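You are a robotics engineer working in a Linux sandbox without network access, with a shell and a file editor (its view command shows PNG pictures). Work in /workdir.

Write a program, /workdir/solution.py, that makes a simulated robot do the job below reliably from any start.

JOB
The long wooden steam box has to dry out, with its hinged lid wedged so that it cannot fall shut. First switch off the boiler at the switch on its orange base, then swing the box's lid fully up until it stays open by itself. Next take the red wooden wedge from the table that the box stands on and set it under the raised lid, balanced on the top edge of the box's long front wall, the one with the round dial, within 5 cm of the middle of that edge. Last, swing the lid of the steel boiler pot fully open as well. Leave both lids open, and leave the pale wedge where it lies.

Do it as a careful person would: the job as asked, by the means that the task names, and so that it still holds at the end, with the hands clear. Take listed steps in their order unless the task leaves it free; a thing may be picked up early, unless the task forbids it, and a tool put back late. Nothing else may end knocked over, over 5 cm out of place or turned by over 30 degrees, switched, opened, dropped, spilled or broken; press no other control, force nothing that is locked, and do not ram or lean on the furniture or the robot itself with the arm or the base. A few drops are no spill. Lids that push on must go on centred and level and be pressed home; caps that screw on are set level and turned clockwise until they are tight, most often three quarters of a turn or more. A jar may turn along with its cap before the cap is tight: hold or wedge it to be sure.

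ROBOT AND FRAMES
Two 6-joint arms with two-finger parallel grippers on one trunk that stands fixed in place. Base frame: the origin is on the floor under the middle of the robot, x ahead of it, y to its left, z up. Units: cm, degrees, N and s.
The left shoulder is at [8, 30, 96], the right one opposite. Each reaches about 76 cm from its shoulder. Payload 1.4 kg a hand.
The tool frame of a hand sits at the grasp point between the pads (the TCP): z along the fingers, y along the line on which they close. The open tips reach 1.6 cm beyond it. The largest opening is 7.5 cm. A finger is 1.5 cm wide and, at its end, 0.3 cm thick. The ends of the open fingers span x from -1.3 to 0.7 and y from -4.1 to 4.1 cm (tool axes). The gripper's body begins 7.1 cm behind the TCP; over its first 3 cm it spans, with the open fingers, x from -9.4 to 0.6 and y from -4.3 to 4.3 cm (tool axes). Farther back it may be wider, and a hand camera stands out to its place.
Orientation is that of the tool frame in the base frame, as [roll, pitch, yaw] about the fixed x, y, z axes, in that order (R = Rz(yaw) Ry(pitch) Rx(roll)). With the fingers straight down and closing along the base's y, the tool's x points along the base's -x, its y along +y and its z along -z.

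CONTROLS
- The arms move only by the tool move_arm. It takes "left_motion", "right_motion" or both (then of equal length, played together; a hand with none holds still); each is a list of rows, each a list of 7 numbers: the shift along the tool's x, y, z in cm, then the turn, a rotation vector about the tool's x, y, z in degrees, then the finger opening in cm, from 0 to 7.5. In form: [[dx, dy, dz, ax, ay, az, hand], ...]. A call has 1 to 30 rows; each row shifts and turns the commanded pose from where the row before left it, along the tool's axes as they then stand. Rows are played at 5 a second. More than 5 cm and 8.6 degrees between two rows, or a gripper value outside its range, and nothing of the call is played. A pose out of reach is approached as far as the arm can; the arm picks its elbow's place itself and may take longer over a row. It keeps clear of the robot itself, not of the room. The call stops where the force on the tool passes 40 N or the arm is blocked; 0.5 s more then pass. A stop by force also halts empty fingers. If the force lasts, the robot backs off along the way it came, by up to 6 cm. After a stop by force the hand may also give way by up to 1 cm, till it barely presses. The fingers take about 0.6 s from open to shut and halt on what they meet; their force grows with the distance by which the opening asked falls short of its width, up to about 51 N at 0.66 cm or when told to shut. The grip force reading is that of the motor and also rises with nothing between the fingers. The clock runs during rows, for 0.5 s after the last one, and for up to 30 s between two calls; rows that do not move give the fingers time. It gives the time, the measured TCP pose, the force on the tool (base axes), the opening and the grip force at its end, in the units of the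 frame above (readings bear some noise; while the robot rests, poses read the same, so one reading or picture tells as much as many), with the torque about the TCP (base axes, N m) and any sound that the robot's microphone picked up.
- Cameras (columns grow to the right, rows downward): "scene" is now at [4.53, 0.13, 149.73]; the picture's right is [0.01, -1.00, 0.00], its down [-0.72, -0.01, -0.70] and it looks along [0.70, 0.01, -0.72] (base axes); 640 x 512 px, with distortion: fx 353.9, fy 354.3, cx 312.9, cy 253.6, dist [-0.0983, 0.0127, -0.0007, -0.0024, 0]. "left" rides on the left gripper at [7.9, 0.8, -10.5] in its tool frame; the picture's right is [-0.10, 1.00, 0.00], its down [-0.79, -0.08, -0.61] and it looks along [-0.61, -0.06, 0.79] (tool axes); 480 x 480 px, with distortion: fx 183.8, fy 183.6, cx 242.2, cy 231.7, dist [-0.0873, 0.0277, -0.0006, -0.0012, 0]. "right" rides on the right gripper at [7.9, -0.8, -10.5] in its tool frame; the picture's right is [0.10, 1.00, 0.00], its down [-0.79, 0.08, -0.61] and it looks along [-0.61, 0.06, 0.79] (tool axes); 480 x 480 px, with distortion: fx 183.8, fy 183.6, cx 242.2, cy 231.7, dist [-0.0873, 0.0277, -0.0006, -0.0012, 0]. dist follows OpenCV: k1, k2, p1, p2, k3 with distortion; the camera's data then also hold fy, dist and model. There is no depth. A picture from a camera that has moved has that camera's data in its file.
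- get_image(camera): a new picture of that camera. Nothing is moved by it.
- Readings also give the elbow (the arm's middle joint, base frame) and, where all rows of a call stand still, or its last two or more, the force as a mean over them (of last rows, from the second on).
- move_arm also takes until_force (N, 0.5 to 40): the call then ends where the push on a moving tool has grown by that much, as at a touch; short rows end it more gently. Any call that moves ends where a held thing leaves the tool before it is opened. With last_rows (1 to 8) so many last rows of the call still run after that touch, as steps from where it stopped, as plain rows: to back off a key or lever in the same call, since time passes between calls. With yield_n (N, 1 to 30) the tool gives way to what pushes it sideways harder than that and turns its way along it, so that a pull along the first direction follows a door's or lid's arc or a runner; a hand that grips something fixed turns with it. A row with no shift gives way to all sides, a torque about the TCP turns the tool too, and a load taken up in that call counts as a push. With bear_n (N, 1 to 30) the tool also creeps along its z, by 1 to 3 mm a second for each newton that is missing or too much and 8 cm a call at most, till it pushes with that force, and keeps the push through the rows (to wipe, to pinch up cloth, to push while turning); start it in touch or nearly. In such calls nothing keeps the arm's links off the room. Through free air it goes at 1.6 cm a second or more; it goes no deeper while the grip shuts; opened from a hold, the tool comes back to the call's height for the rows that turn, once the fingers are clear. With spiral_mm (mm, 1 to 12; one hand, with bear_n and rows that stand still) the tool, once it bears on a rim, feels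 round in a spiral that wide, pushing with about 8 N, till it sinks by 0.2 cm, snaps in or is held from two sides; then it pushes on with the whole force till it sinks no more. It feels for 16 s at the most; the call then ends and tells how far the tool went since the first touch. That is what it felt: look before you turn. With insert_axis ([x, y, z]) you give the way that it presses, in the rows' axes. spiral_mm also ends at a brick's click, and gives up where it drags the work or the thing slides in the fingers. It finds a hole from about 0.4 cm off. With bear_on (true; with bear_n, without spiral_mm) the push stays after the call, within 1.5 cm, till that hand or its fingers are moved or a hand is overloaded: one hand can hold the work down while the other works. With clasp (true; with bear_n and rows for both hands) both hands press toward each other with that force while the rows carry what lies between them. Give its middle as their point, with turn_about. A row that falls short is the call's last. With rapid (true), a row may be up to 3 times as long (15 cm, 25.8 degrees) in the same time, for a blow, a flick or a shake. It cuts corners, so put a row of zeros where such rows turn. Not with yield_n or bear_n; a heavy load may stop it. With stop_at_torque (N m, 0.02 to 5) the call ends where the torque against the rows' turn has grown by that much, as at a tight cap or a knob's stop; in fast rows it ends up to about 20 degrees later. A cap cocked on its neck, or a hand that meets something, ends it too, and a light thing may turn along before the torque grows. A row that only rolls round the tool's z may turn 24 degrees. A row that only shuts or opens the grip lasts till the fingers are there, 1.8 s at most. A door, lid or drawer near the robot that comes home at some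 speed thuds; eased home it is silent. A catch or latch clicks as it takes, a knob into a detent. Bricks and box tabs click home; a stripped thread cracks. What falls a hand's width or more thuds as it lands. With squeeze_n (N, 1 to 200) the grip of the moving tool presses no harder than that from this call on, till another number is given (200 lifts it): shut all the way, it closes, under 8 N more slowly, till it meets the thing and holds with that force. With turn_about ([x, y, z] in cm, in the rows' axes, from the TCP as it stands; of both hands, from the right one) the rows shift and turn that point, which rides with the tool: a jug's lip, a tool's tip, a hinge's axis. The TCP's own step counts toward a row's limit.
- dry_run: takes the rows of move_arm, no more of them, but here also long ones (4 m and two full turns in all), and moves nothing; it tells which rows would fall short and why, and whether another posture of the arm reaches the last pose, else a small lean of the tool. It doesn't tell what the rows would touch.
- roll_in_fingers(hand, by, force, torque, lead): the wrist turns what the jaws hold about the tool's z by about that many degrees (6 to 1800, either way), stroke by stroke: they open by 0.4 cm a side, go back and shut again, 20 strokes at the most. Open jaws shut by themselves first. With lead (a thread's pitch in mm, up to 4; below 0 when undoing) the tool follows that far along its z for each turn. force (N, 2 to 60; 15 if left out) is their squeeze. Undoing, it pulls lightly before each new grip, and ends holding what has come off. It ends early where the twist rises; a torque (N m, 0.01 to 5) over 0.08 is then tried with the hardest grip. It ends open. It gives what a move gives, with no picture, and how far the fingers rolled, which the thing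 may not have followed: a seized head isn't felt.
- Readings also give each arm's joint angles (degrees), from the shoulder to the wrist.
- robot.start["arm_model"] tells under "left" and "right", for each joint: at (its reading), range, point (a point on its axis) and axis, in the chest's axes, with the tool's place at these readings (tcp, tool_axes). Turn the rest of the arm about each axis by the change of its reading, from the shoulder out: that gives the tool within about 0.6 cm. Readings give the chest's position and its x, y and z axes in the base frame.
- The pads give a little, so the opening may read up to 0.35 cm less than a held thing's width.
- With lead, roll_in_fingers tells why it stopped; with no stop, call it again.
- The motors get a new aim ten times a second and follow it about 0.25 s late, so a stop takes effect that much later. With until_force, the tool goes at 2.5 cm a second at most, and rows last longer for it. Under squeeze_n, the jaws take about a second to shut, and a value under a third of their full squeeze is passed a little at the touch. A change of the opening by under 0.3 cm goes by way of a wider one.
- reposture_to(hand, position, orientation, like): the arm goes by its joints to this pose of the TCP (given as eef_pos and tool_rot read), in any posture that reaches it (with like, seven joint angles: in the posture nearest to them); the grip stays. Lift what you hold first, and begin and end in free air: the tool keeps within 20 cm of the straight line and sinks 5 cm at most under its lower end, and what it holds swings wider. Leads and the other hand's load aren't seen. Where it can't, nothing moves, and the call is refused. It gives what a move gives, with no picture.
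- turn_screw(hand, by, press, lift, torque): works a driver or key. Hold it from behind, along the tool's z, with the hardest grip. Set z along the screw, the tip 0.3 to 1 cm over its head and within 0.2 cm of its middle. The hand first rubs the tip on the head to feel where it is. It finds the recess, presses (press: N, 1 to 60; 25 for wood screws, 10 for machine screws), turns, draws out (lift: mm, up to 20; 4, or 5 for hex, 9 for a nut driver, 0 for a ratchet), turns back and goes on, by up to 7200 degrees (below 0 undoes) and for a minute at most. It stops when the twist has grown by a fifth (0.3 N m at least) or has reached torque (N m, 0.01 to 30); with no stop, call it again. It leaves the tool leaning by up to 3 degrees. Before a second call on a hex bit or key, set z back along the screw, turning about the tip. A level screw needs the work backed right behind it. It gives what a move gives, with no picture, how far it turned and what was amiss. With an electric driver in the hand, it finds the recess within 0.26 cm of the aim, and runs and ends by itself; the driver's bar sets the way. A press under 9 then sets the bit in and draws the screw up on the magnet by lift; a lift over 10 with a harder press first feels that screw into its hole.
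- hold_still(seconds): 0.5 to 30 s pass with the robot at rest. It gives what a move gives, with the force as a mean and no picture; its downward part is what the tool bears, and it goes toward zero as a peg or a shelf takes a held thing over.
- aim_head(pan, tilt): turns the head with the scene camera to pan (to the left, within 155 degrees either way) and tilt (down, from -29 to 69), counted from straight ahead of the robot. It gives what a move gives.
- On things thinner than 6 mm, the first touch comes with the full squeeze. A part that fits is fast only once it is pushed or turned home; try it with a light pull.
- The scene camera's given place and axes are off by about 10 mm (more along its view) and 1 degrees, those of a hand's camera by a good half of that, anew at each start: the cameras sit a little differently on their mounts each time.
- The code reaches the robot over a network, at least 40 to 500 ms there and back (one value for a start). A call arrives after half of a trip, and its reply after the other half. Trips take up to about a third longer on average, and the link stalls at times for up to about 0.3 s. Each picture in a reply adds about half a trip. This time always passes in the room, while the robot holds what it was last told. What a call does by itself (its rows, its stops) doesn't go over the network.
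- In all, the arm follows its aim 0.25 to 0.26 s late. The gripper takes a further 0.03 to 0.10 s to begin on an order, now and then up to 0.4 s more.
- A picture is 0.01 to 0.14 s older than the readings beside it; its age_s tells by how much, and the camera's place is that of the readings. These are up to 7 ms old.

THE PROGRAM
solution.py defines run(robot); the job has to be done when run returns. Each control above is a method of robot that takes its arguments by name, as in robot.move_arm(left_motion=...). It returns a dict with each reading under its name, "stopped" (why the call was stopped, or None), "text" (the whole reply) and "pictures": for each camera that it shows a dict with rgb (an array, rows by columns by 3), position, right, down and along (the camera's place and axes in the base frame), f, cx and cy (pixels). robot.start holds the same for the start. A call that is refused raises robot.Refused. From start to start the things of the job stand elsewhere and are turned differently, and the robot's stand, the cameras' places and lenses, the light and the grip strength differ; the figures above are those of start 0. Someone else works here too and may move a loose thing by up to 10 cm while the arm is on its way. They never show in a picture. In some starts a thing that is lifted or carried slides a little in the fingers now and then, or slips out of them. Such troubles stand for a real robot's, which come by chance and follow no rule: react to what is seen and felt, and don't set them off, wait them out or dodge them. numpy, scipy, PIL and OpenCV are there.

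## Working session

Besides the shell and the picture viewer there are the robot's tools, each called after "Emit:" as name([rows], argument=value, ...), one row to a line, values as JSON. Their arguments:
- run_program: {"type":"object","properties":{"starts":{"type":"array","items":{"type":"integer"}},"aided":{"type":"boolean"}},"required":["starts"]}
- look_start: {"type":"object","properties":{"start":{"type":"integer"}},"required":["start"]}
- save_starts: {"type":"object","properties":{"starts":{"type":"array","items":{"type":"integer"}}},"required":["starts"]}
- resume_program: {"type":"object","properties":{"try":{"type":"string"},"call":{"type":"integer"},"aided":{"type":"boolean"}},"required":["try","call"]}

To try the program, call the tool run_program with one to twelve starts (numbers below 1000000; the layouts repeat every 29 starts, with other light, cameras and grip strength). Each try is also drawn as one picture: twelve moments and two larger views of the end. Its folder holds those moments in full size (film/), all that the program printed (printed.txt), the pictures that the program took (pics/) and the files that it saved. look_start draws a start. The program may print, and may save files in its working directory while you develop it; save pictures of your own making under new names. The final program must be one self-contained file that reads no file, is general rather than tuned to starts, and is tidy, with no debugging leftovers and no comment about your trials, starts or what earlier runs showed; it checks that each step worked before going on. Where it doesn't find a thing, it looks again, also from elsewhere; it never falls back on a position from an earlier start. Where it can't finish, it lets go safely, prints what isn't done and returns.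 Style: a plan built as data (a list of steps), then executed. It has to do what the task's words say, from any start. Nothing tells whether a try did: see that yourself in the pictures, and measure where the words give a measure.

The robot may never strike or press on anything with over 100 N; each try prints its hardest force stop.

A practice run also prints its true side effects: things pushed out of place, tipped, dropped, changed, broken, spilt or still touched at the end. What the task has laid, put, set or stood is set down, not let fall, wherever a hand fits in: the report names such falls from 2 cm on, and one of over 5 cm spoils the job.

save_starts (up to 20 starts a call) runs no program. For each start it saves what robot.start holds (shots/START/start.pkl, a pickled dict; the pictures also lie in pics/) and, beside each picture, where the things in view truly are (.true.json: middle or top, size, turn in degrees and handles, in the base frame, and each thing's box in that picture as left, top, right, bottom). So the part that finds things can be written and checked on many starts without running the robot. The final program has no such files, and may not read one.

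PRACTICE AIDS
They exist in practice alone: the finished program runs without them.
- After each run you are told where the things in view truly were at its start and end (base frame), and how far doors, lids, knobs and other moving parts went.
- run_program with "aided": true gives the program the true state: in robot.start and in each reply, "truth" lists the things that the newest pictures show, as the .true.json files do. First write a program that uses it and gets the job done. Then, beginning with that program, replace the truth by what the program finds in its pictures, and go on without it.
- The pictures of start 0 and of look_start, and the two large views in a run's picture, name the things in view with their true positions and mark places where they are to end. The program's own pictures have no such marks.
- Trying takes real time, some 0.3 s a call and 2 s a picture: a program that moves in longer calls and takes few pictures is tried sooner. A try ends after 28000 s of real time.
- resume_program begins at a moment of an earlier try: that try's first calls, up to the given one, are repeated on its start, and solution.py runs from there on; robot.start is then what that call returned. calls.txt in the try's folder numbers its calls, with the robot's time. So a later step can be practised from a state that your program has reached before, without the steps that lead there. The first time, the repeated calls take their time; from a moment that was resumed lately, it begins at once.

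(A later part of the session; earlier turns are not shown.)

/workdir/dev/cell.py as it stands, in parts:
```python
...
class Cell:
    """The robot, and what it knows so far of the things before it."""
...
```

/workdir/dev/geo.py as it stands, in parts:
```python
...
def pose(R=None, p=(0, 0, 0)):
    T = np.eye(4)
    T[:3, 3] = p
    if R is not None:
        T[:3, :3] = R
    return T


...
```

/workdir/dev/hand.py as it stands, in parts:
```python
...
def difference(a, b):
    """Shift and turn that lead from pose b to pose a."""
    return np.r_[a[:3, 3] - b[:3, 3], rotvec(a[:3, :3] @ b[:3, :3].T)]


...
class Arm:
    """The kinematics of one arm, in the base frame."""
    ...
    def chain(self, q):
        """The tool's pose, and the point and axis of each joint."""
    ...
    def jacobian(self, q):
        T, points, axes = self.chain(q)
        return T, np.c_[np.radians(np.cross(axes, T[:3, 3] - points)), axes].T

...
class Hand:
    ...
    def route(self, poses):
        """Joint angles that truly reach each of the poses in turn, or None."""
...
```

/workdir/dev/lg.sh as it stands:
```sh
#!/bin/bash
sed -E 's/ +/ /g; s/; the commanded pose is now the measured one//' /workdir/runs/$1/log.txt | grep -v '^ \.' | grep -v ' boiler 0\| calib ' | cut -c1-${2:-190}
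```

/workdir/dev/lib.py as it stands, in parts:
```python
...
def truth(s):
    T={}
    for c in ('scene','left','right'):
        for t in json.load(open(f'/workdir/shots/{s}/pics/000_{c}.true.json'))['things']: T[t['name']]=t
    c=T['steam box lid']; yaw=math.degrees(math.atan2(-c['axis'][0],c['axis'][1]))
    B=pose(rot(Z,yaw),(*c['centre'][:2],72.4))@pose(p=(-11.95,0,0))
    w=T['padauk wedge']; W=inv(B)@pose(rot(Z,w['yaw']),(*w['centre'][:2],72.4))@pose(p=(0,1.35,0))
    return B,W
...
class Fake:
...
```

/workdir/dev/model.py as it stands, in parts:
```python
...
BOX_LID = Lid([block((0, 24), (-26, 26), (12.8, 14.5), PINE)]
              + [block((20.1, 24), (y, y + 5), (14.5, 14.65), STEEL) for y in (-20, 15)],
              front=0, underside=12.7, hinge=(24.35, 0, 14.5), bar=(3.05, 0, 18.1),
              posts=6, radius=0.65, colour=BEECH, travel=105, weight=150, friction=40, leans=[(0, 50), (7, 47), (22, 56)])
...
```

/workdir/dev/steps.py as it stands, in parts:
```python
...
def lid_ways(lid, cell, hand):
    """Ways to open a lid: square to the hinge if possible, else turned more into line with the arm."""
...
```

View /workdir/runs/009_start12/film.png

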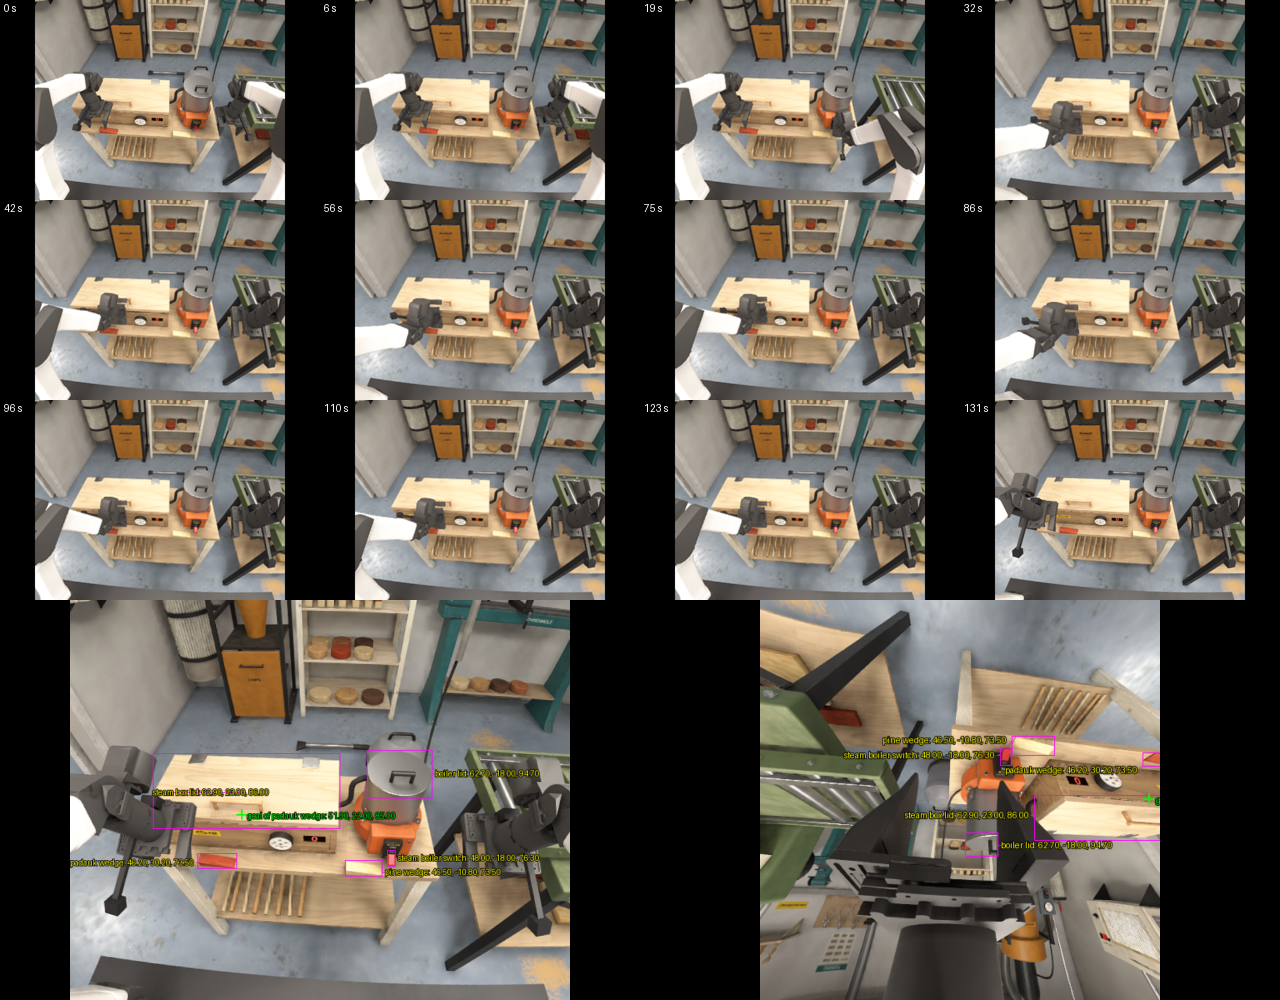

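```bash
cd /workdir/dev && cat > /tmp/b.py <<'E'
exec(open('/workdir/dev/lib.py').read())
for k in (0,12,6,1,18,26):
  c=Cell(Fake(k)); c.box,W=truth(k); c.boiler=pose(p=(11.85,-41,0)); h=c.hands[0]
  (entry,st),_=next(lid_ways(BOX_LID,c,h))
  for s in [st[i] for i in (0,3,5,9,13)]:
    q=h.route([s.pose])[0]; dq=Arm.GIVE*(np.degrees(h.arm.jacobian(q)[1][:3]).T@c.box[:3,:3]@(s.load*s.way))
    d=difference(h.arm.chain(q+dq)[0],h.arm.chain(q)[0])
    print(k,round(s.angle),round(s.load,1),dq,np.linalg.norm(d.reshape(2,3),axis=1))
E
python3 /tmp/b.py; grep -v '^ *\.' ../runs/009_start12/log.txt | grep -c . ; sed -n 53,58p ../runs/009_start12/calls.txt; for s in 1 9 17 47; do ./lg.sh 009_start$s | grep ' lid [0-9]* [-0-9.]* -0.0' | head -12 | awk '{printf "%s/%s F%s l%s | ", $4,$5,$8,$10} END {print ""}'; done
```

```text
0 0 8.9 [ -0.18  -2.78  -2.67 -10.05   2.76  -2.11] [ 8.22 15.24]
0 13 8.7 [ -0.25  -2.55  -2.82 -10.35   2.33  -2.14] [ 8.31 15.41]
0 22 8.3 [ -0.27  -2.38  -2.75 -10.21   1.68  -2.09] [ 8.11 14.94]
0 37 7.7 [-0.25 -2.16 -2.55 -9.5   0.88 -1.93] [ 7.58 13.76]
0 56 5.9 [-0.29 -1.07 -1.65 -6.15 -0.4  -1.2 ] [4.82 8.65]
12 0 8.9 [ -0.08  -2.76  -2.75 -10.74   2.03  -2.11] [ 8.71 16.09]
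12 13 8.7 [ -0.11  -2.54  -2.91 -10.99   1.62  -2.14] [ 8.8  16.24]
12 22 8.3 [ -0.11  -2.37  -2.83 -10.78   1.07  -2.09] [ 8.59 15.74]
12 37 7.7 [-0.11 -2.14 -2.62 -9.98  0.45 -1.92] [ 8.01 14.49]
12 56 5.9 [-0.12 -1.05 -1.69 -6.35 -0.59 -1.2 ] [5.01 9.  ]
6 0 8.9 [-0.29 -2.83 -2.58 -9.28  3.43 -2.11] [ 7.79 14.43]
6 13 8.7 [-0.4  -2.6  -2.71 -9.64  2.99 -2.14] [ 7.86 14.6 ]
6 22 8.3 [-0.43 -2.42 -2.65 -9.56  2.26 -2.09] [ 7.66 14.15]
6 37 7.7 [-0.4  -2.21 -2.46 -8.96  1.29 -1.92] [ 7.18 13.04]
6 56 5.9 [-0.45 -1.11 -1.6  -5.93 -0.22 -1.2 ] [4.65 8.31]
1 0 8.9 [-0.4  -2.6  -2.36 -7.85  4.49 -2.11] [ 6.59 12.73]
1 13 8.7 [-0.55 -2.4  -2.51 -8.3   4.04 -2.14] [ 6.71 12.98]
1 22 8.3 [-0.59 -2.24 -2.46 -8.37  3.2  -2.09] [ 6.54 12.59]
1 37 7.7 [-0.55 -2.05 -2.31 -7.98  1.97 -1.93] [ 6.14 11.62]
1 56 5.9 [-0.62 -1.04 -1.54 -5.53  0.06 -1.2 ] [4.16 7.65]
18 0 8.9 [ -0.02  -1.86  -2.65 -10.5    2.3   -2.11] [ 7.37 14.82]
18 13 8.7 [ -0.03  -1.72  -2.89 -10.81   1.84  -2.14] [ 7.66 15.18]
18 22 8.3 [ -0.03  -1.62  -2.81 -10.64   1.23  -2.09] [ 7.51 14.79]
18 37 7.7 [-0.03 -1.45 -2.6  -9.89  0.54 -1.93] [ 7.   13.64]
18 56 5.9 [-0.03 -0.66 -1.68 -6.31 -0.61 -1.2 ] [4.45 8.54]
26 0 8.9 [-0.51 -3.01 -2.44 -7.74  4.57 -2.11] [ 7.26 13.12]
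26 13 8.7 [-0.69 -2.77 -2.51 -8.17  4.14 -2.14] [ 7.25 13.25]
26 22 8.3 [-0.75 -2.58 -2.44 -8.23  3.31 -2.09] [ 7.03 12.79]
26 37 7.7 [-0.7  -2.36 -2.27 -7.84  2.07 -1.93] [ 6.58 11.76]
26 56 5.9 [-0.78 -1.22 -1.47 -5.45  0.14 -1.2 ] [4.4  7.68]
84
53 76.1 s move_arm
54 78.7 s move_arm
55 80.1 s move_arm
56 84.3 s move_arm
57 85.7 s move_arm
58 86.7 s move_arm
0/0.0 F8.9 l-0.2 | 4/4.1 F8.8 l-0.1 | 9/7.8 F8.6 l0.1 | 13/10.1 F8.5 l0.7 | 18/16.3 F8.8 l0.1 | 22/21.5 F8.7 l-0.2 | 22/20.9 F7.7 l-0.2 | 27/25.2 F7.3 l0.3 | 32/29.8 F8.5 l0.4 | 37/34.3 F8.4 l0.6 | 43/40.8 F8.5 l0.2 | 43/42.6 F8.6 l-0.4 | 
0/0.2 F8.9 l-0.1 | 4/5.0 F8.8 l-0.4 | 9/8.0 F8.4 l0.0 | 13/11.0 F8.3 l0.6 | 18/16.1 F8.6 l0.3 | 22/21.6 F8.6 l-0.1 | 22/21.3 F7.5 l-0.2 | 27/27.7 F7.1 l-0.9 | 32/33.6 F7.5 l-0.9 | 37/36.7 F6.5 l-0.2 | 43/41.8 F6.0 l-0.1 | 43/43.2 F5.9 l-0.5 | 
0/0.0 F8.9 l-0.2 | 4/3.6 F8.7 l0.1 | 9/7.7 F8.7 l0.2 | 13/10.2 F8.7 l0.9 | 18/15.9 F9.1 l0.3 | 22/22.1 F9.1 l-0.4 | 22/21.5 F7.9 l-0.4 | 27/25.2 F7.3 l0.2 | 32/30.1 F8.5 l0.3 | 37/32.8 F8.3 l1.1 | 43/40.5 F8.6 l0.2 | 43/42.5 F8.8 l-0.3 | 
0/1.4 F8.9 l-0.6 | 4/4.4 F8.4 l-0.2 | 9/8.2 F8.2 l-0.0 | 13/11.0 F8.1 l0.5 | 18/14.2 F8.2 l0.9 | 22/21.7 F8.7 l-0.3 | 22/20.5 F7.5 l0.0 | 27/25.2 F7.3 l0.2 | 32/29.7 F8.4 l0.4 | 37/34.7 F8.3 l0.4 | 43/40.3 F8.2 l0.3 | 43/43.0 F8.4 l-0.5 | 
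```

```bash
cd /workdir/dev && ls -la && cat build.sh && cat geo.py && cat hand.py
```

```text
total 140
drwxr-xr-x 2 agent agent  4096 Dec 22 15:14 .
drwxr-xr-x 7 agent agent  4096 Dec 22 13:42 ..
-rw-r--r-- 1 agent agent  2306 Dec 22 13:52 ba.py
-rw-r--r-- 1 agent agent  4982 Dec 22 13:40 base.py
-rwxr-xr-x 1 agent agent   339 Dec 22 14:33 build.sh
-rw-r--r-- 1 agent agent 10854 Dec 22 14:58 cell.py
-rw-r--r-- 1 agent agent  1437 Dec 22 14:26 debug.py
-rw-r--r-- 1 agent agent  2066 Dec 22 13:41 ex1.py
-rw-r--r-- 1 agent agent  2069 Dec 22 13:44 ex2.py
-rw-r--r-- 1 agent agent  4760 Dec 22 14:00 ex3.py
-rw-r--r-- 1 agent agent  4008 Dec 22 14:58 geo.py
-rw-r--r-- 1 agent agent 10088 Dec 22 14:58 hand.py
-rw-r--r-- 1 agent agent     0 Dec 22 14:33 head.py
-rwxr-xr-x 1 agent agent   173 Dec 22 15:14 lg.sh
-rw-r--r-- 1 agent agent  1528 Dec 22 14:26 lib.py
-rw-r--r-- 1 agent agent  5331 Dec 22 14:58 model.py
-rw-r--r-- 1 agent agent  3552 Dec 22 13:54 model0.py
-rw-r--r-- 1 agent agent  1655 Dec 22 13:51 mont.py
-rw-r--r-- 1 agent agent   715 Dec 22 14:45 show.py
-rw-r--r-- 1 agent agent 15868 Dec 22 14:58 steps.py
-rw-r--r-- 1 agent agent   146 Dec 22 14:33 sub.py
-rw-r--r-- 1 agent agent    69 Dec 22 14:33 tail.py
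-rw-r--r-- 1 agent agent 10674 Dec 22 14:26 vis.py
#!/bin/bash
# build.sh -> dev build with logs; build.sh final -> clean build
cd /workdir/dev
if [ "$1" = final ]; then cat head.py geo.py vis.py model.py hand.py cell.py steps.py | grep -v '#D$' > ../solution.py
else cat head.py geo.py debug.py vis.py model.py hand.py cell.py steps.py tail.py $1 > ../solution.py; fi
wc -l ../solution.py
import contextlib
import copy
import functools
import itertools
import math
from collections import namedtuple

import cv2
import numpy as np
from scipy import ndimage
from scipy.spatial import ConvexHull
from scipy.spatial.transform import Rotation

# ---------------------------------------------------------------- geometry

X, Y, Z = np.eye(3)


def rot(axis, degrees=1.0):
    return cv2.Rodrigues(np.radians(degrees) * np.asarray(axis, float))[0]


def rotvec(R):
    return np.degrees(Rotation.from_matrix(R).as_rotvec())


def pose(R=None, p=(0, 0, 0)):
    T = np.eye(4)
    T[:3, 3] = p
    if R is not None:
        T[:3, :3] = R
    return T


def inv(T):
    return pose(T[:3, :3].T, -T[:3, :3].T @ T[:3, 3])


def apply(T, points):
    return np.asarray(points, float) @ T[:3, :3].T + T[:3, 3]


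def about(point, R):
    """The motion that turns by R about a point."""
    return pose(R, point - R @ np.asarray(point, float))


def raised(T, height):
    return pose(p=height * Z) @ T


def unit(v):
    return v / np.maximum(np.linalg.norm(v, axis=-1, keepdims=True), 1e-9)


def attitude(lean=0.0, roll=0.0, heading=0.0):
    """Fingers down, rolled about their own axis, then leant ahead toward a heading."""
    return rot(Z, heading) @ rot(Y, 180 - lean) @ rot(Z, roll)


class Solid:
    """A convex body. With traced=False it only hides what lies behind it."""

    def __init__(self, corners, colour=None, traced=True):
        self.corners = np.asarray(corners, float)
        self.colour = colour
        self.traced = traced and colour is not None
        hull = ConvexHull(self.corners)
        self.planes = np.unique(hull.equations.round(5), axis=0)
        normals = hull.equations[:, :3]
        self.edges = np.array([
            [*self.corners[np.delete(hull.simplices[i], k)], normals[i], normals[j]]
            for i, others in enumerate(hull.neighbors) for k, j in enumerate(others)
            if i < j and normals[i] @ normals[j] < 0.99999])

    def moved(self, T, traced=True):
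        other = copy.copy(self)
        other.traced = self.traced and traced
        other.corners, other.planes = apply(T, self.corners), self.planes @ inv(T)
        other.edges = np.concatenate([apply(T, self.edges[:, :2]), self.edges[:, 2:] @ T[:3, :3].T], 1)
        return other

    def hit(self, origin, rays):
        """Distance along each ray to the body (inf on a miss) and the normal there."""
        slope = rays @ self.planes[:, :3].T
        slope[np.abs(slope) < 1e-9] = 1e-9
        reach = -(self.planes[:, :3] @ origin + self.planes[:, 3]) / slope
        entries = np.where(slope < 0, reach, -np.inf)
        entry = entries.max(1)
        inside = (entry > 0) & (entry <= np.where(slope > 0, reach, np.inf).min(1))
        return np.where(inside, entry, np.inf), self.planes[entries.argmax(1), :3]

    def distance(self, points):
        """A lower bound of each point's distance from the body, negative inside."""
        return (points @ self.planes[:, :3].T + self.planes[:, 3]).max(1)


def block(xs, ys, zs, colour=None, traced=True):
    return Solid([(x, y, z) for x in xs for y in ys for z in zs], colour, traced)


def rod(a, b, radius, colour=None, traced=True, sides=16):
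    along = unit(np.subtract(b, a))
    first = unit(np.cross(along, np.eye(3)[np.abs(along).argmin()]))
    across = np.array([first, np.cross(along, first)])
    turn = np.linspace(0, 2 * np.pi, sides, endpoint=False)
    ring = radius * np.c_[np.cos(turn), np.sin(turn)] @ across
    return Solid(np.r_[ring + a, ring + b], colour, traced)


def moved(solids, T, traced=True):
    return [solid.moved(T, traced) for solid in solids]


def wireframe(solids, spacing=1.2):
    """Points along the edges of some bodies."""
    return np.concatenate([np.linspace(a, b, 2 + int(np.linalg.norm(b - a) / spacing))
                           for solid in solids for a, b, _, _ in solid.edges])


def gap(points, solids):
    return min(solid.distance(points).min() for solid in solids)


# ------------------------------------------------------------------- hands


class Failed(Exception):
    """A step could not be done, or was seen not to have worked."""


class Slipped(Failed):
    """What lay between the fingers has left them."""


def difference(a, b):
    """Shift and turn that lead from pose b to pose a."""
    return np.r_[a[:3, 3] - b[:3, 3], rotvec(a[:3, :3] @ b[:3, :3].T)]


def nudged(T, change):
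    return pose(rot(change[3:]) @ T[:3, :3], T[:3, 3] + change[:3])


class Arm:
    """The kinematics of one arm, in the base frame."""

    JOINTS = [0, 1, 3, 4, 5, 6]
    GIVE = np.degrees(0.01 / np.array([80, 80, 80, 10, 10, 10]))  # degrees for each N cm

    def __init__(self, start, side):
        model = {key: np.array(value, float) for key, value in start["arm_model"][side].items()}
        chest = pose(np.array(start["chest axes"], float).T, start["chest position"])
        self.home = model["at"][self.JOINTS]
        self.low, self.high = model["range"][self.JOINTS].T + [[3], [-3]]
        self.points = apply(chest, model["point"][self.JOINTS])
        self.axes = unit(model["axis"][self.JOINTS] @ chest[:3, :3].T)
        self.tool = chest @ pose(Rotation.from_matrix(model["tool_axes"].T).as_matrix(), model["tcp"])

    def chain(self, q):
        """The tool's pose, and the point and axis of each joint."""
        T, points, axes = np.eye(4), [], []
        for point, axis, turn in zip(self.points, self.axes, q - self.home):
            points.append(apply(T, point))
            axes.append(T[:3, :3] @ axis)
            T = T @ about(point, rot(axis, turn))
        return T @ self.tool, np.array(points), np.array(axes)

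    def jacobian(self, q):
        T, points, axes = self.chain(q)
        return T, np.c_[np.radians(np.cross(axes, T[:3, 3] - points)), axes].T

    def solve(self, goal, near):
        """Joint angles that reach the goal, if possible near the given ones; else None."""
        weights = np.array([1, 1, 1, 0.35, 0.35, 0.35])
        for q in (near, self.home):
            for _ in range(25):
                T, J = self.jacobian(q)
                miss, J = difference(goal, T) * weights, J * weights[:, None]
                if np.linalg.norm(miss) < 0.03:
                    return q
                step = np.linalg.solve(J.T @ J + 2e-4 * np.eye(6), J.T @ miss)
                q = np.clip(q + step * min(1, 20 / np.abs(step).max()), self.low, self.high)
        return None


class Hand:
    """One gripper. It is led by poses in the box's frame, and learns from its camera where it truly is."""

    def __init__(self, cell, side):
        self.cell, self.side = cell, side
        self.outward = 1 if side == "left" else -1
        self.arm = Arm(cell.robot.start, side)
        self.aim, self.opening = self.joints, WIDEST
        self.given_mount = inv(self.arm.chain(self.joints)[0]) @ View(cell.robot.start["pictures"][side]).pose
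        self.mount, self.mount_score = self.given_mount, 0.3
        self.sightings, self.fit = [], []

    @property
    def joints(self):
        return np.array(self.cell.readings[self.side + "_joint angles"], float)[Arm.JOINTS]

    @property
    def width(self):
        return max(float(self.cell.readings[self.side + "_gripper_width"]), 0.0)

    # -- where the hand truly is

    def _posture(self, q):
        """Joint angles, with how offsets of the joints, the camera's mount and the box move the tool there."""
        T, J = self.arm.jacobian(q)
        yaw = np.r_[np.radians(np.cross(Z, T[:3, 3] - self.cell.box[:3, 3])), Z]
        return q, np.c_[J * [1, 1, 1, 2, 2, 2], np.r_[np.zeros((3, 3)), 0.6 * T[:3, :3]],
                        np.eye(6)[:, :3] * [1.2, 1.2, 0.3], yaw]

    @staticmethod
    def _covariance(a, b):
        near = math.exp(-0.5 * np.sum(((a[0] - b[0]) / 30) ** 2))
        return a[1] @ b[1].T + near * np.diag(np.repeat([0.2, 0.4], 3) ** 2)

    def error(self, q):
        """The true pose less the read one, by regression on the sightings so far."""
        here = self._posture(q)
        return sum((self._covariance(here, there) @ weight for there, weight in self.fit), np.zeros(6))

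    def learn(self, camera):
        """Take in that the camera was seen to be at this pose."""
        self.sightings = [s for s in self.sightings if np.abs(s[0] - self.joints).max() > 3]
        self.sightings.append((self.joints, camera))
        postures = [self._posture(q) for q, _ in self.sightings]
        errors = [difference(self.cell.box @ seen @ inv(self.mount), self.arm.chain(q)[0])
                  for q, seen in self.sightings]
        gram = np.block([[self._covariance(a, b) for b in postures] for a in postures])
        noise = np.diag(np.tile(np.repeat([0.07, 0.3], 3) ** 2, len(postures)))
        self.fit = list(zip(postures, np.linalg.solve(gram + noise, np.concatenate(errors)).reshape(-1, 6)))

    def pose_at(self, q):
        return inv(self.cell.box) @ nudged(self.arm.chain(q)[0], self.error(q))

    @property
    def pose(self):
        return self.pose_at(self.joints)

    def picture(self):
        """A new picture. Where it shows the fingers wide open, they tell how the camera sits on the hand."""
        view = View(self.cell.robot.get_image(camera=self.side)["pictures"][self.side])
        if self.width > WIDEST - 0.15 and self.mount_score < 0.75:
            solids = fingers(WIDEST, 0, GREY, FINGER[:3]) + [block((-10, 0.8), (-8, 8), (-7, -3.8))]
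            mount, score = find_camera(view, solids, self.given_mount, 0.6, 0.7)
            note('calib', self.side, round(score, 2), difference(mount, self.given_mount))  #D
            if score > self.mount_score:
                self.mount, self.mount_score = mount, score
        view.blockers = moved(PALM + fingers(self.width, 0.35), inv(self.mount))
        return view

    def solids(self):
        """The arm as it stands, roughly, in the base frame."""
        T, points, _ = self.arm.chain(self.joints)
        links = [rod(a, b, LINK_RADIUS + 1, sides=8) for a, b in zip(points, points[1:])]
        return links + moved(PALM + fingers(self.width, 1) + [HAND_CAMERA], T)

    def clearance(self, q, obstacles):
        """How near the hand and the forearm come to any obstacle."""
        joints = apply(inv(self.cell.box), self.arm.chain(q)[1])
        forearm = np.linspace(joints[2:-1], joints[3:], 6).reshape(-1, 3)
        return min(gap(apply(self.pose_at(q), hand_points(self.opening)), obstacles),
                   gap(forearm, obstacles) - LINK_RADIUS)

    # -- motion

    def route(self, poses):
        """Joint angles that truly reach each of the poses in turn, or None."""
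        q, route = self.aim, []
        for goal in poses:
            for _ in range(2):
                q = self.arm.solve(nudged(self.cell.box @ goal, -self.error(q)), q)
                if q is None:
                    return None
            route.append(q)
        return route

    def reach(self, poses):
        route = self.route(poses)
        if route is None:
            raise Failed(f"the {self.side} hand cannot reach")
        return route

    def within_reach(self, goal, pivot=None):
        """The goal, leant toward the box by as little as the arm's reach demands."""
        for lean in (0, 2, 4, 6, 9, 12, 16, 20, 26, 34):
            leant = about(goal[:3, 3] if pivot is None else pivot, rot(Y, -lean)) @ goal
            if self.route([leant, pose(p=(0.4, 0, 0.4)) @ leant]):
                return leant
        return goal

    def play(self, route, opening=None, pace=3.0, rest=0):
        """Run through joint angles, at `pace` cm a row at the most."""
        self.opening = self.opening if opening is None else opening
        rows, q, T = [], self.aim, self.arm.chain(self.aim)[0]
        for goal in list(route) + [route[-1]] * rest:
            coarse = [self.arm.chain(p)[0] for p in np.linspace(q, goal, 9)]
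            strides = np.array([difference(b, a) for a, b in zip(coarse, coarse[1:])]).reshape(-1, 2, 3)
            count = math.ceil(8 * (np.linalg.norm(strides, axis=2) / [pace, 2.5 * pace]).max() + 1e-6)
            for q in np.linspace(q, goal, count + 1)[1:]:
                step = inv(T) @ self.arm.chain(q)[0]
                T = T @ step
                rows.append(([*step[:3, 3].tolist(), *rotvec(step[:3, :3]).tolist(), float(self.opening)], q))
        for first in range(0, len(rows), 30):
            part = rows[first:first + 30]
            reply = self.cell.call("move_arm", **{self.side + "_motion": [row for row, _ in part]})
            self.aim = self.joints if reply["stopped"] else part[-1][1]
            if "left the tool" in str(reply["stopped"]):
                raise Slipped(f"it slipped out of the {self.side} hand")
            if reply["stopped"]:
                raise Failed(f"the {self.side} arm was stopped: {reply['stopped']}")

    def move(self, *poses, force=(0, 0, 0), **options):
        """Go through the poses, aiming so far past them that the soft joints push with the force."""
        route = self.reach(poses)
        torques = [np.degrees(self.arm.jacobian(q)[1][:3]).T @ self.cell.box[:3, :3] @ force for q in route]
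        self.play(np.clip(route + Arm.GIVE * torques, self.arm.low, self.arm.high), **options)

    def grip(self, opening):
        self.play([self.aim], opening, rest=1)

    def slide(self, goal, pace=0.7):
        """A short move that allows for as much lag of the joints as they now have."""
        self.play([self.reach([goal])[0] + np.clip(self.aim - self.joints, -2, 2)], pace=pace)

    def settle(self, goal, within=0.15):
        """Take up what friction has left between the hand and a goal in free air."""
        for _ in range(5):
            quiet('settle', difference(self.pose, goal), 'dq', self.aim - self.joints, 'q', self.joints)  #D
            if np.linalg.norm(difference(goal, self.pose)[:3]) < within:
                break
            self.slide(nudged(goal, 0.25 * difference(self.pose, goal)))
        note('settled', difference(self.pose, goal), 'dq', self.aim - self.joints)  #D
```

```bash
cd /workdir/dev && cat steps.py
```

```text
# ---------------------------------------------------------------- the bench


def survey(cell):
    """Find the bench, if need be with the hands drawn back and the head turned."""
    for turn in (None, 0, 35, -70, 105, -140):
        if turn == 0:
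            for hand in cell.hands:
                hand.play([hand.arm.solve(pose(attitude(20), (27, 42 * hand.outward, 98)), hand.aim)])
        if turn is not None:
            cell.call("aim_head", pan=float(np.clip(cell.readings["head pan, tilt"][0] + turn, -120, 120)), tilt=50)
        if find_bench(cell, cell.scene()):
            break
    else:
        raise Failed("the steam box and its boiler are nowhere in view")
    hand = cell.hand = cell.nearest_hands(np.zeros(3))[0]
    camera = cell.look()[1]
    cell.box = pose(p=-hand.error(hand.joints)[:3]) @ cell.box
    hand.learn(camera)


def bench_is_known(cell):
    return bool(cell.hand.sightings)


# --------------------------------------------------------------- the switch


def switch_ways(cell, hand):
    for heading, lean in itertools.product((0, -20, 20), (45, 30)):
        poses = [cell.boiler @ pose(attitude(lean, 0, heading), SWITCH_PIVOT + (x, 0, z)) @ pose(p=(-0.6, 0, -TIP))
                 for x, z in ((-7, 7), (-2.6, 3.4), (-2.6, -0.9))]
        yield poses, poses


def switch_off(cell):
    """Press the lever down with the tips of the shut fingers, a little harder each time, till it clicks."""
    clear, above, pressed = cell.choose(apply(cell.boiler, SWITCH_PIVOT), switch_ways)
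    hand = cell.hand
    cell.travel(clear)
    cell.look()
    try:
        hand.move(above, opening=0.6, pace=1.5, rest=1)
        cell.look()
        hand.settle(above, 0.2)
        for force in (1, 3, 6, 9):
            hand.move(pressed, force=-force * Z, pace=0.6)
            note('press', force, difference(hand.pose, pressed), TRUTH.get('steam boiler switch', {}).get('now'))  #D
            if "click" in str(cell.readings.get("heard")):
                break
    finally:
        hand.move(above, clear, pace=1.5)
        hand.grip(WIDEST)


def switch_is_off(cell):
    cell.switch = seen_angle(cell, cell.boiler, {angle: [lever(angle)] for angle in (SWITCH_ON, SWITCH_OFF)}, BOILER)
    return cell.switch == SWITCH_OFF


# ----------------------------------------------------------------- the lids

Station = namedtuple("Station", "angle pose opening way load")
HOOK_DEPTH = 1.9


def lid_stations(frame, lid, roll, last_lean, headings):
    """Where the hand has to be, and how it pushes, at angle after angle of a lid.

    At first the upper finger lifts the bar from below. At the handover the jaws narrow, so that the
    lower finger takes the lid's edge; that finger's tip then pushes the underside up to the stop.
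    """
    angles, leans = np.transpose(lid.leans + [(80, last_lean)])
    handover, past_bar = angles[-2], np.interp(110, angles + leans, angles)
    narrow = lid.bar[2] - lid.underside - lid.radius - 0.7
    _, side, finger = (rot(Y, -handover) @ attitude(leans[-2], 0, headings[0])).T
    edge = np.array([lid.front, 0, lid.underside])
    edge[1] = (lid.bar - edge) @ side / side[1]
    under = HOOK_DEPTH + (lid.bar - edge) @ finger

    def station(angle, opening, hooked=False):
        lean = np.interp(angle, angles, leans)
        opening = min(opening + 0.4 * (abs(lean + angle - 95) // 10), WIDEST)
        heading = np.interp(angle, (past_bar, lid.travel), headings)
        down, _, ahead = attitude(lean, 0, heading).T
        if hooked:
            touch, along, above = lid.bar, TIP - HOOK_DEPTH, opening / 2 + 0.55 + lid.radius
        elif lean + angle < 90:
            touch, along, above = edge, TIP - under, -opening / 2
        else:
            touch, along, above = edge + under * unit(finger * (1, 1, 0)), TIP, -opening / 2
        touch = apply(lid.swing(angle), touch)
        tangent = np.cross(Y, touch - lid.hinge)
        way = unit(unit(tangent) - 0.5 * hooked * down)
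        place = pose(attitude(lean, roll, heading), touch - along * ahead + above * down) @ pose(p=0.4 * X)
        return Station(angle, frame @ place, opening, frame[:3, :3] @ way, lid.torque(angle) / (way @ tangent))

    return ([station(angle, WIDEST, hooked=True) for angle in np.linspace(0, handover, 6)]
            + [station(angle, narrow) for angle in np.linspace(handover, past_bar, 5)]
            + [station(angle, WIDEST) for angle in np.linspace(past_bar, lid.travel, 10)])


def lid_ways(lid, cell, hand):
    """Ways to open a lid: square to the hinge if possible, else turned more into line with the arm."""
    shoulder = apply(inv(cell.box @ cell.frame(lid)), hand.arm.points[1])
    frame = cell.frame(lid) @ pose(p=np.clip(shoulder[1], -lid.leeway, lid.leeway) * Y)
    bearing = np.clip(math.degrees(math.atan2(-shoulder[1], lid.hinge[0] - shoulder[0])), -25, 25)
    for margin, roll, share, last_lean in itertools.product((1.5, 0.4), (90, -90), (0, 0.5, 1), (88, 96, 104)):
        stations = lid_stations(frame, lid, roll * hand.outward, last_lean, (share * bearing, bearing))
        clear, before, hooked = (raised(stations[0].pose, -0.5) @ pose(p=-back * Z) for back in (8, 3.5, 0))
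        entry = [hand.within_reach(clear), before, hooked]
        farther = pose(p=margin * frame[:3, :3] @ unit(lid.bar - shoulder))
        quiet('way', margin, roll, share, last_lean)  #D
        yield (entry, stations), entry + [farther @ station.pose for station in stations]


def follow(hand, stations, passed):
    """Lead a lid through stations, with no more force than it needs to keep up."""
    extra = 0.0
    for station in stations:
        passed.append(station)
        for _ in range(8):
            force = max(station.load + extra, 0)
            if force > 24:
                raise Failed("the lid does not give")
            try:
                hand.move(station.pose, force=force * station.way, opening=station.opening, pace=0.9)
            except Slipped:  # the lid had only brushed the second finger
                continue
            lag = difference(station.pose, hand.pose)[:3] @ station.way
            note('lid %.0f' % station.angle, true_now(BOX_LID), true_now(POT_LID), 'F %.1f lag %.1f' % (force, lag), difference(hand.pose, station.pose).round(1), hand.width, hand.cell.readings[hand.side + '_ft_force'])  #D
            extra = force - station.load + 0.7 * float(np.clip(lag, -2, 3))
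            if lag < 1.2:
                break


def open_lid(cell, lid):
    (clear, before, hooked), stations = cell.choose(apply(cell.frame(lid), lid.bar), functools.partial(lid_ways, lid))
    hand, last = cell.hand, stations[-1]
    if cell.angles[lid] > 45:
        stations = [station for station in stations if station.angle > cell.angles[lid] - 12]
        cell.travel(pose(p=-4 * stations[0].way) @ stations[0].pose)
    else:
        cell.travel(clear)
        cell.look()
        hand.move(before, pace=1.5)
        cell.look()
        hand.settle(before, 0.2)
        hand.move(hooked, pace=0.8)
        cell.look()
        hand.settle(hooked, 0.2)
    passed = []
    try:
        follow(hand, stations, passed)
    except Failed:
        follow(hand, passed[::-1], [])
        if passed[0].angle == 0:
            hand.move(hooked, clear, pace=1)
        raise
    hand.move(pose(p=0.5 * last.way) @ last.pose, force=5 * last.way, pace=0.5, rest=1)
    note('home', true_now(lid), difference(hand.pose, last.pose))  #D
    short = difference(last.pose, hand.pose)[:3] @ last.way
    hand.move(pose(p=-8 * last.way) @ last.pose, pace=1.5)
    cell.angles[lid] = lid.travel
    cell.travel(clear)
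    if short > 1:
        raise Failed("the lid ended short of its stop")


def lid_is_open(cell, lid):
    shapes = {angle: moved(lid.solids, lid.swing(angle)) for angle in np.arange(lid.travel, -1, -2.5)}
    cell.angles[lid] = seen_angle(cell, cell.frame(lid), shapes, BOILER if lid is POT_LID else BOX)
    if cell.angles[lid] >= lid.travel - 7.5:
        cell.angles[lid] = lid.travel
    return cell.angles[lid] == lid.travel


# ---------------------------------------------------------------- the wedge

WALL_MIDDLE = np.array([WALL_THICKNESS / 2, 0, WALL_HEIGHT])
Grasp = namedtuple("Grasp", "hold opening")


def find_wedge(cell):
    """Look for the red wedge from where the hand is, then from the head, then from along the bench."""
    cell.wedge = seen_wedge(cell)
    for place in ((-6, 16, 22), (-6, -10, 22), (3, 0, 24)):
        if cell.wedge is None:
            outlook = pose(attitude(20, 90 * cell.hand.outward), place)
            if cell.hand.route([outlook]):
                cell.travel(outlook)
                cell.wedge = seen_wedge(cell)
    if cell.wedge is None:
        raise Failed("the red wedge is nowhere on the bench")


def wedge_ways(cell, hand):
    """Grasps across the wedge: the roomiest first, and among those the most upright."""
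    shape, lying = cell.wedge
    obstacles = [solid for solid in cell.solids() if solid.corners[:, 2].max() > lying[2, 3] + 1]
    width = np.ptp(shape.corners[:, 0])
    grasps = []
    for roll, tilt, lean, spare in itertools.product((90, -90), (0, 12, -12), range(-28, 29, 4), (2.0, 1.2)):
        hold = pose(rot(X, tilt) @ attitude(lean, roll))
        tips = apply(hold, [(x, y * (width + spare) / 2, TIP) for x in (-0.6, 0.6) for y in (-1, 1)])
        hold[:3, 3] = -tips[:, 0].mean(), 0.6 + abs(lean) / 16 - tips[:, 1].mean(), 0.3 - tips[:, 2].min()
        room = gap(apply(lying @ hold, hand_points(width + spare)), obstacles)
        merit = min(room, 0.8) + 0.3 * spare - 0.035 * abs(lean) - 0.04 * abs(tilt) + 0.05 * (roll > 0)
        if room > -0.2:
            grasps.append((merit, Grasp(hold, width + spare)))
    for _, grasp in sorted(grasps, key=lambda entry: -entry[0]):
        yield grasp, [raised(lying @ grasp.hold, 4), lying @ grasp.hold, hand.within_reach(on_wall(lying) @ grasp.hold)]


def on_wall(lying):
    """The wedge's pose on the middle of the wall, with the thick end to the side where it now is."""
    return pose(rot(Z, 0 if lying[1, 1] > 0 else 180), WALL_MIDDLE)


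def take_wedge(cell):
    """Come down on the wedge in stages, each with a new look, and start over if it has moved."""
    for _ in range(4):
        find_wedge(cell)
        grasp = cell.choose(cell.wedge.pose[:3, 3], wedge_ways)
        hand = cell.hand
        hand.grip(grasp.opening)
        cell.travel(hand.within_reach(cell.wedge.pose @ grasp.hold @ pose(p=-9 * Z)))
        if not wedge_stayed(cell, cell.look(), 2.0):
            continue
        grasp = cell.choose(cell.wedge.pose[:3, 3], wedge_ways)
        above = raised(cell.wedge.pose @ grasp.hold, cell.wedge.shape.corners[:, 2].max() + 0.4)
        hand.move(above, opening=grasp.opening, pace=1.2)
        if wedge_stayed(cell, cell.glance(), 0.9):
            break
        hand.move(above @ pose(p=-5 * Z))
    else:
        raise Failed("the wedge does not stay where it was seen")
    goal = cell.wedge.pose @ grasp.hold
    note('grasp', goal[:3, 3], goal[:3, 2], grasp.opening)  #D
    hand.settle(raised(goal, above[2, 3] - goal[2, 3]))
    hand.slide(goal)
    hand.settle(goal)
    if not wedge_stayed(cell, cell.glance(), 1.2):
        raise Failed("the wedge is no longer between the fingers")
    hand.grip(np.ptp(cell.wedge.shape.corners[:, 0]))
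    hand.grip(0)
    note('gripped', hand.width, true_wedge())  #D
    if hand.width < 0.7:
        raise Failed("the fingers shut on nothing")


def wedge_stayed(cell, sight, within):
    before, cell.wedge = cell.wedge, spot_wedge(cell, *sight)
    return cell.wedge is not None and np.linalg.norm(difference(cell.wedge.pose, before.pose)[:3]) < within


def wedge_in_hand(cell, held):
    """See how the wedge now sits in the fingers, given how it sat; both as poses in the tool's frame."""
    hand, shape = cell.hand, cell.wedge.shape
    if hand.width < 0.7:
        raise Failed("the wedge slipped out of the fingers")
    view, camera = cell.look(Wedge(shape, held))
    tool = camera @ inv(hand.mount)
    motion, score = register(view, [shape.moved(held)], hand.mount, TIP / 2 * Z, (0.7, 0.3, 0.4), (5, 8, 2),
                             moved(cell.solids(), inv(tool)))
    note('in hand', keep('held', view, [shape.moved(motion @ held)] + moved(cell.solids(), inv(tool), False), hand.mount), round(score, 2), difference(motion @ held, held), 'at', (tool @ motion @ held)[:3, 3], rotvec((tool @ motion @ held)[:3, :3]), 'true', true_wedge(), hand.width)  #D
    return motion @ held if score > 0.35 else held


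def set_wedge(cell):
    take_wedge(cell)
    hand, target = cell.hand, on_wall(cell.wedge.pose)
    taken = hand.pose
    held = inv(taken) @ cell.wedge.pose
    held[1, 3] = 0
    try:
        lifted = taken @ pose(p=-3 * Z)
        over = placing(hand, held, raised(target, 2.5))
        hand.move(lifted, hand.within_reach(raised(lifted, over[2, 3] - lifted[2, 3])), over, pace=1.5)
        for height in (0.9, 0.5):
            held = wedge_in_hand(cell, held)
            goal = placing(hand, held, raised(target, height))
            hand.slide(goal)
            hand.settle(goal)
        hand.slide(raised(goal, -1.2), pace=0.3)
        note('down', difference(hand.pose @ held, target), true_wedge())  #D
    except Failed:
        if hand.width > 0.7:
            hand.move(raised(taken, hand.pose[2, 3] - taken[2, 3]), taken, pace=1)
        raise
    hand.grip(hand.width + 0.7)
    hand.grip(hand.width + 2)
    note('released', true_wedge())  #D
    hand.slide(hand.within_reach(raised(hand.pose, 4.5)))
    cell.wedge = Wedge(cell.wedge.shape, target)


def placing(hand, held, target):
    """The hand's pose that brings the held wedge to the target, as level as the arm can."""
    return hand.within_reach(target @ inv(held), target[:3, 3])


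def wedge_is_set(cell):
    cell.wedge = seen_wedge(cell)
    return cell.wedge is not None and np.all(np.abs(cell.wedge.pose[:3, 3] - WALL_MIDDLE) < (0.7, 3, 0.5))


# ----------------------------------------------------------------- the plan

Step = namedtuple("Step", "name act check arguments", defaults=[()])
PLAN = [
    Step("find the steam box and the boiler", survey, bench_is_known),
    Step("switch off the boiler", switch_off, switch_is_off),
    Step("swing the box's lid fully up", open_lid, lid_is_open, (BOX_LID,)),
    Step("set the red wedge on the box's front wall", set_wedge, wedge_is_set),
    Step("swing the pot's lid fully open", open_lid, lid_is_open, (POT_LID,)),
]
ATTEMPTS = 4


def let_go(cell):
    """Open the working hand and back it out along its fingers."""
    hand = cell.hand
    if hand.opening < 4:
        hand.grip(4.2)
    hand.move(hand.within_reach(hand.pose @ pose(p=-5 * Z)), pace=1.5)


def attempt(purpose, action, *arguments):
    """What an action returns, or False, with the reason printed, where it fails."""
    try:
        return action(*arguments)
    except Failed as failure:
        print(f"Trying to {purpose}: {failure}.")
        note('FAILED', purpose, failure)  #D
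        return False


def perform(cell, step):
    for _ in range(ATTEMPTS):
        note('==', step.name)  #D
        if attempt(step.name, step.act, cell, *step.arguments) is False:
            attempt("let go", let_go, cell)
        elif attempt(step.name, step.check, cell, *step.arguments):
            return True
        else: print('check failed', step.name)  #D
    return False


def run(robot):
    cell = Cell(robot)
    done = list(itertools.takewhile(functools.partial(perform, cell), PLAN))
    attempt("draw back", cell.rest)
    note('== review')  #D
    for step in PLAN:
        if step not in done:
            print(f"Not done: {step.name}.")
        elif not attempt("take a last look", step.check, cell, *step.arguments):
            print(f"Done, but not seen to hold at the end: {step.name}.")
```

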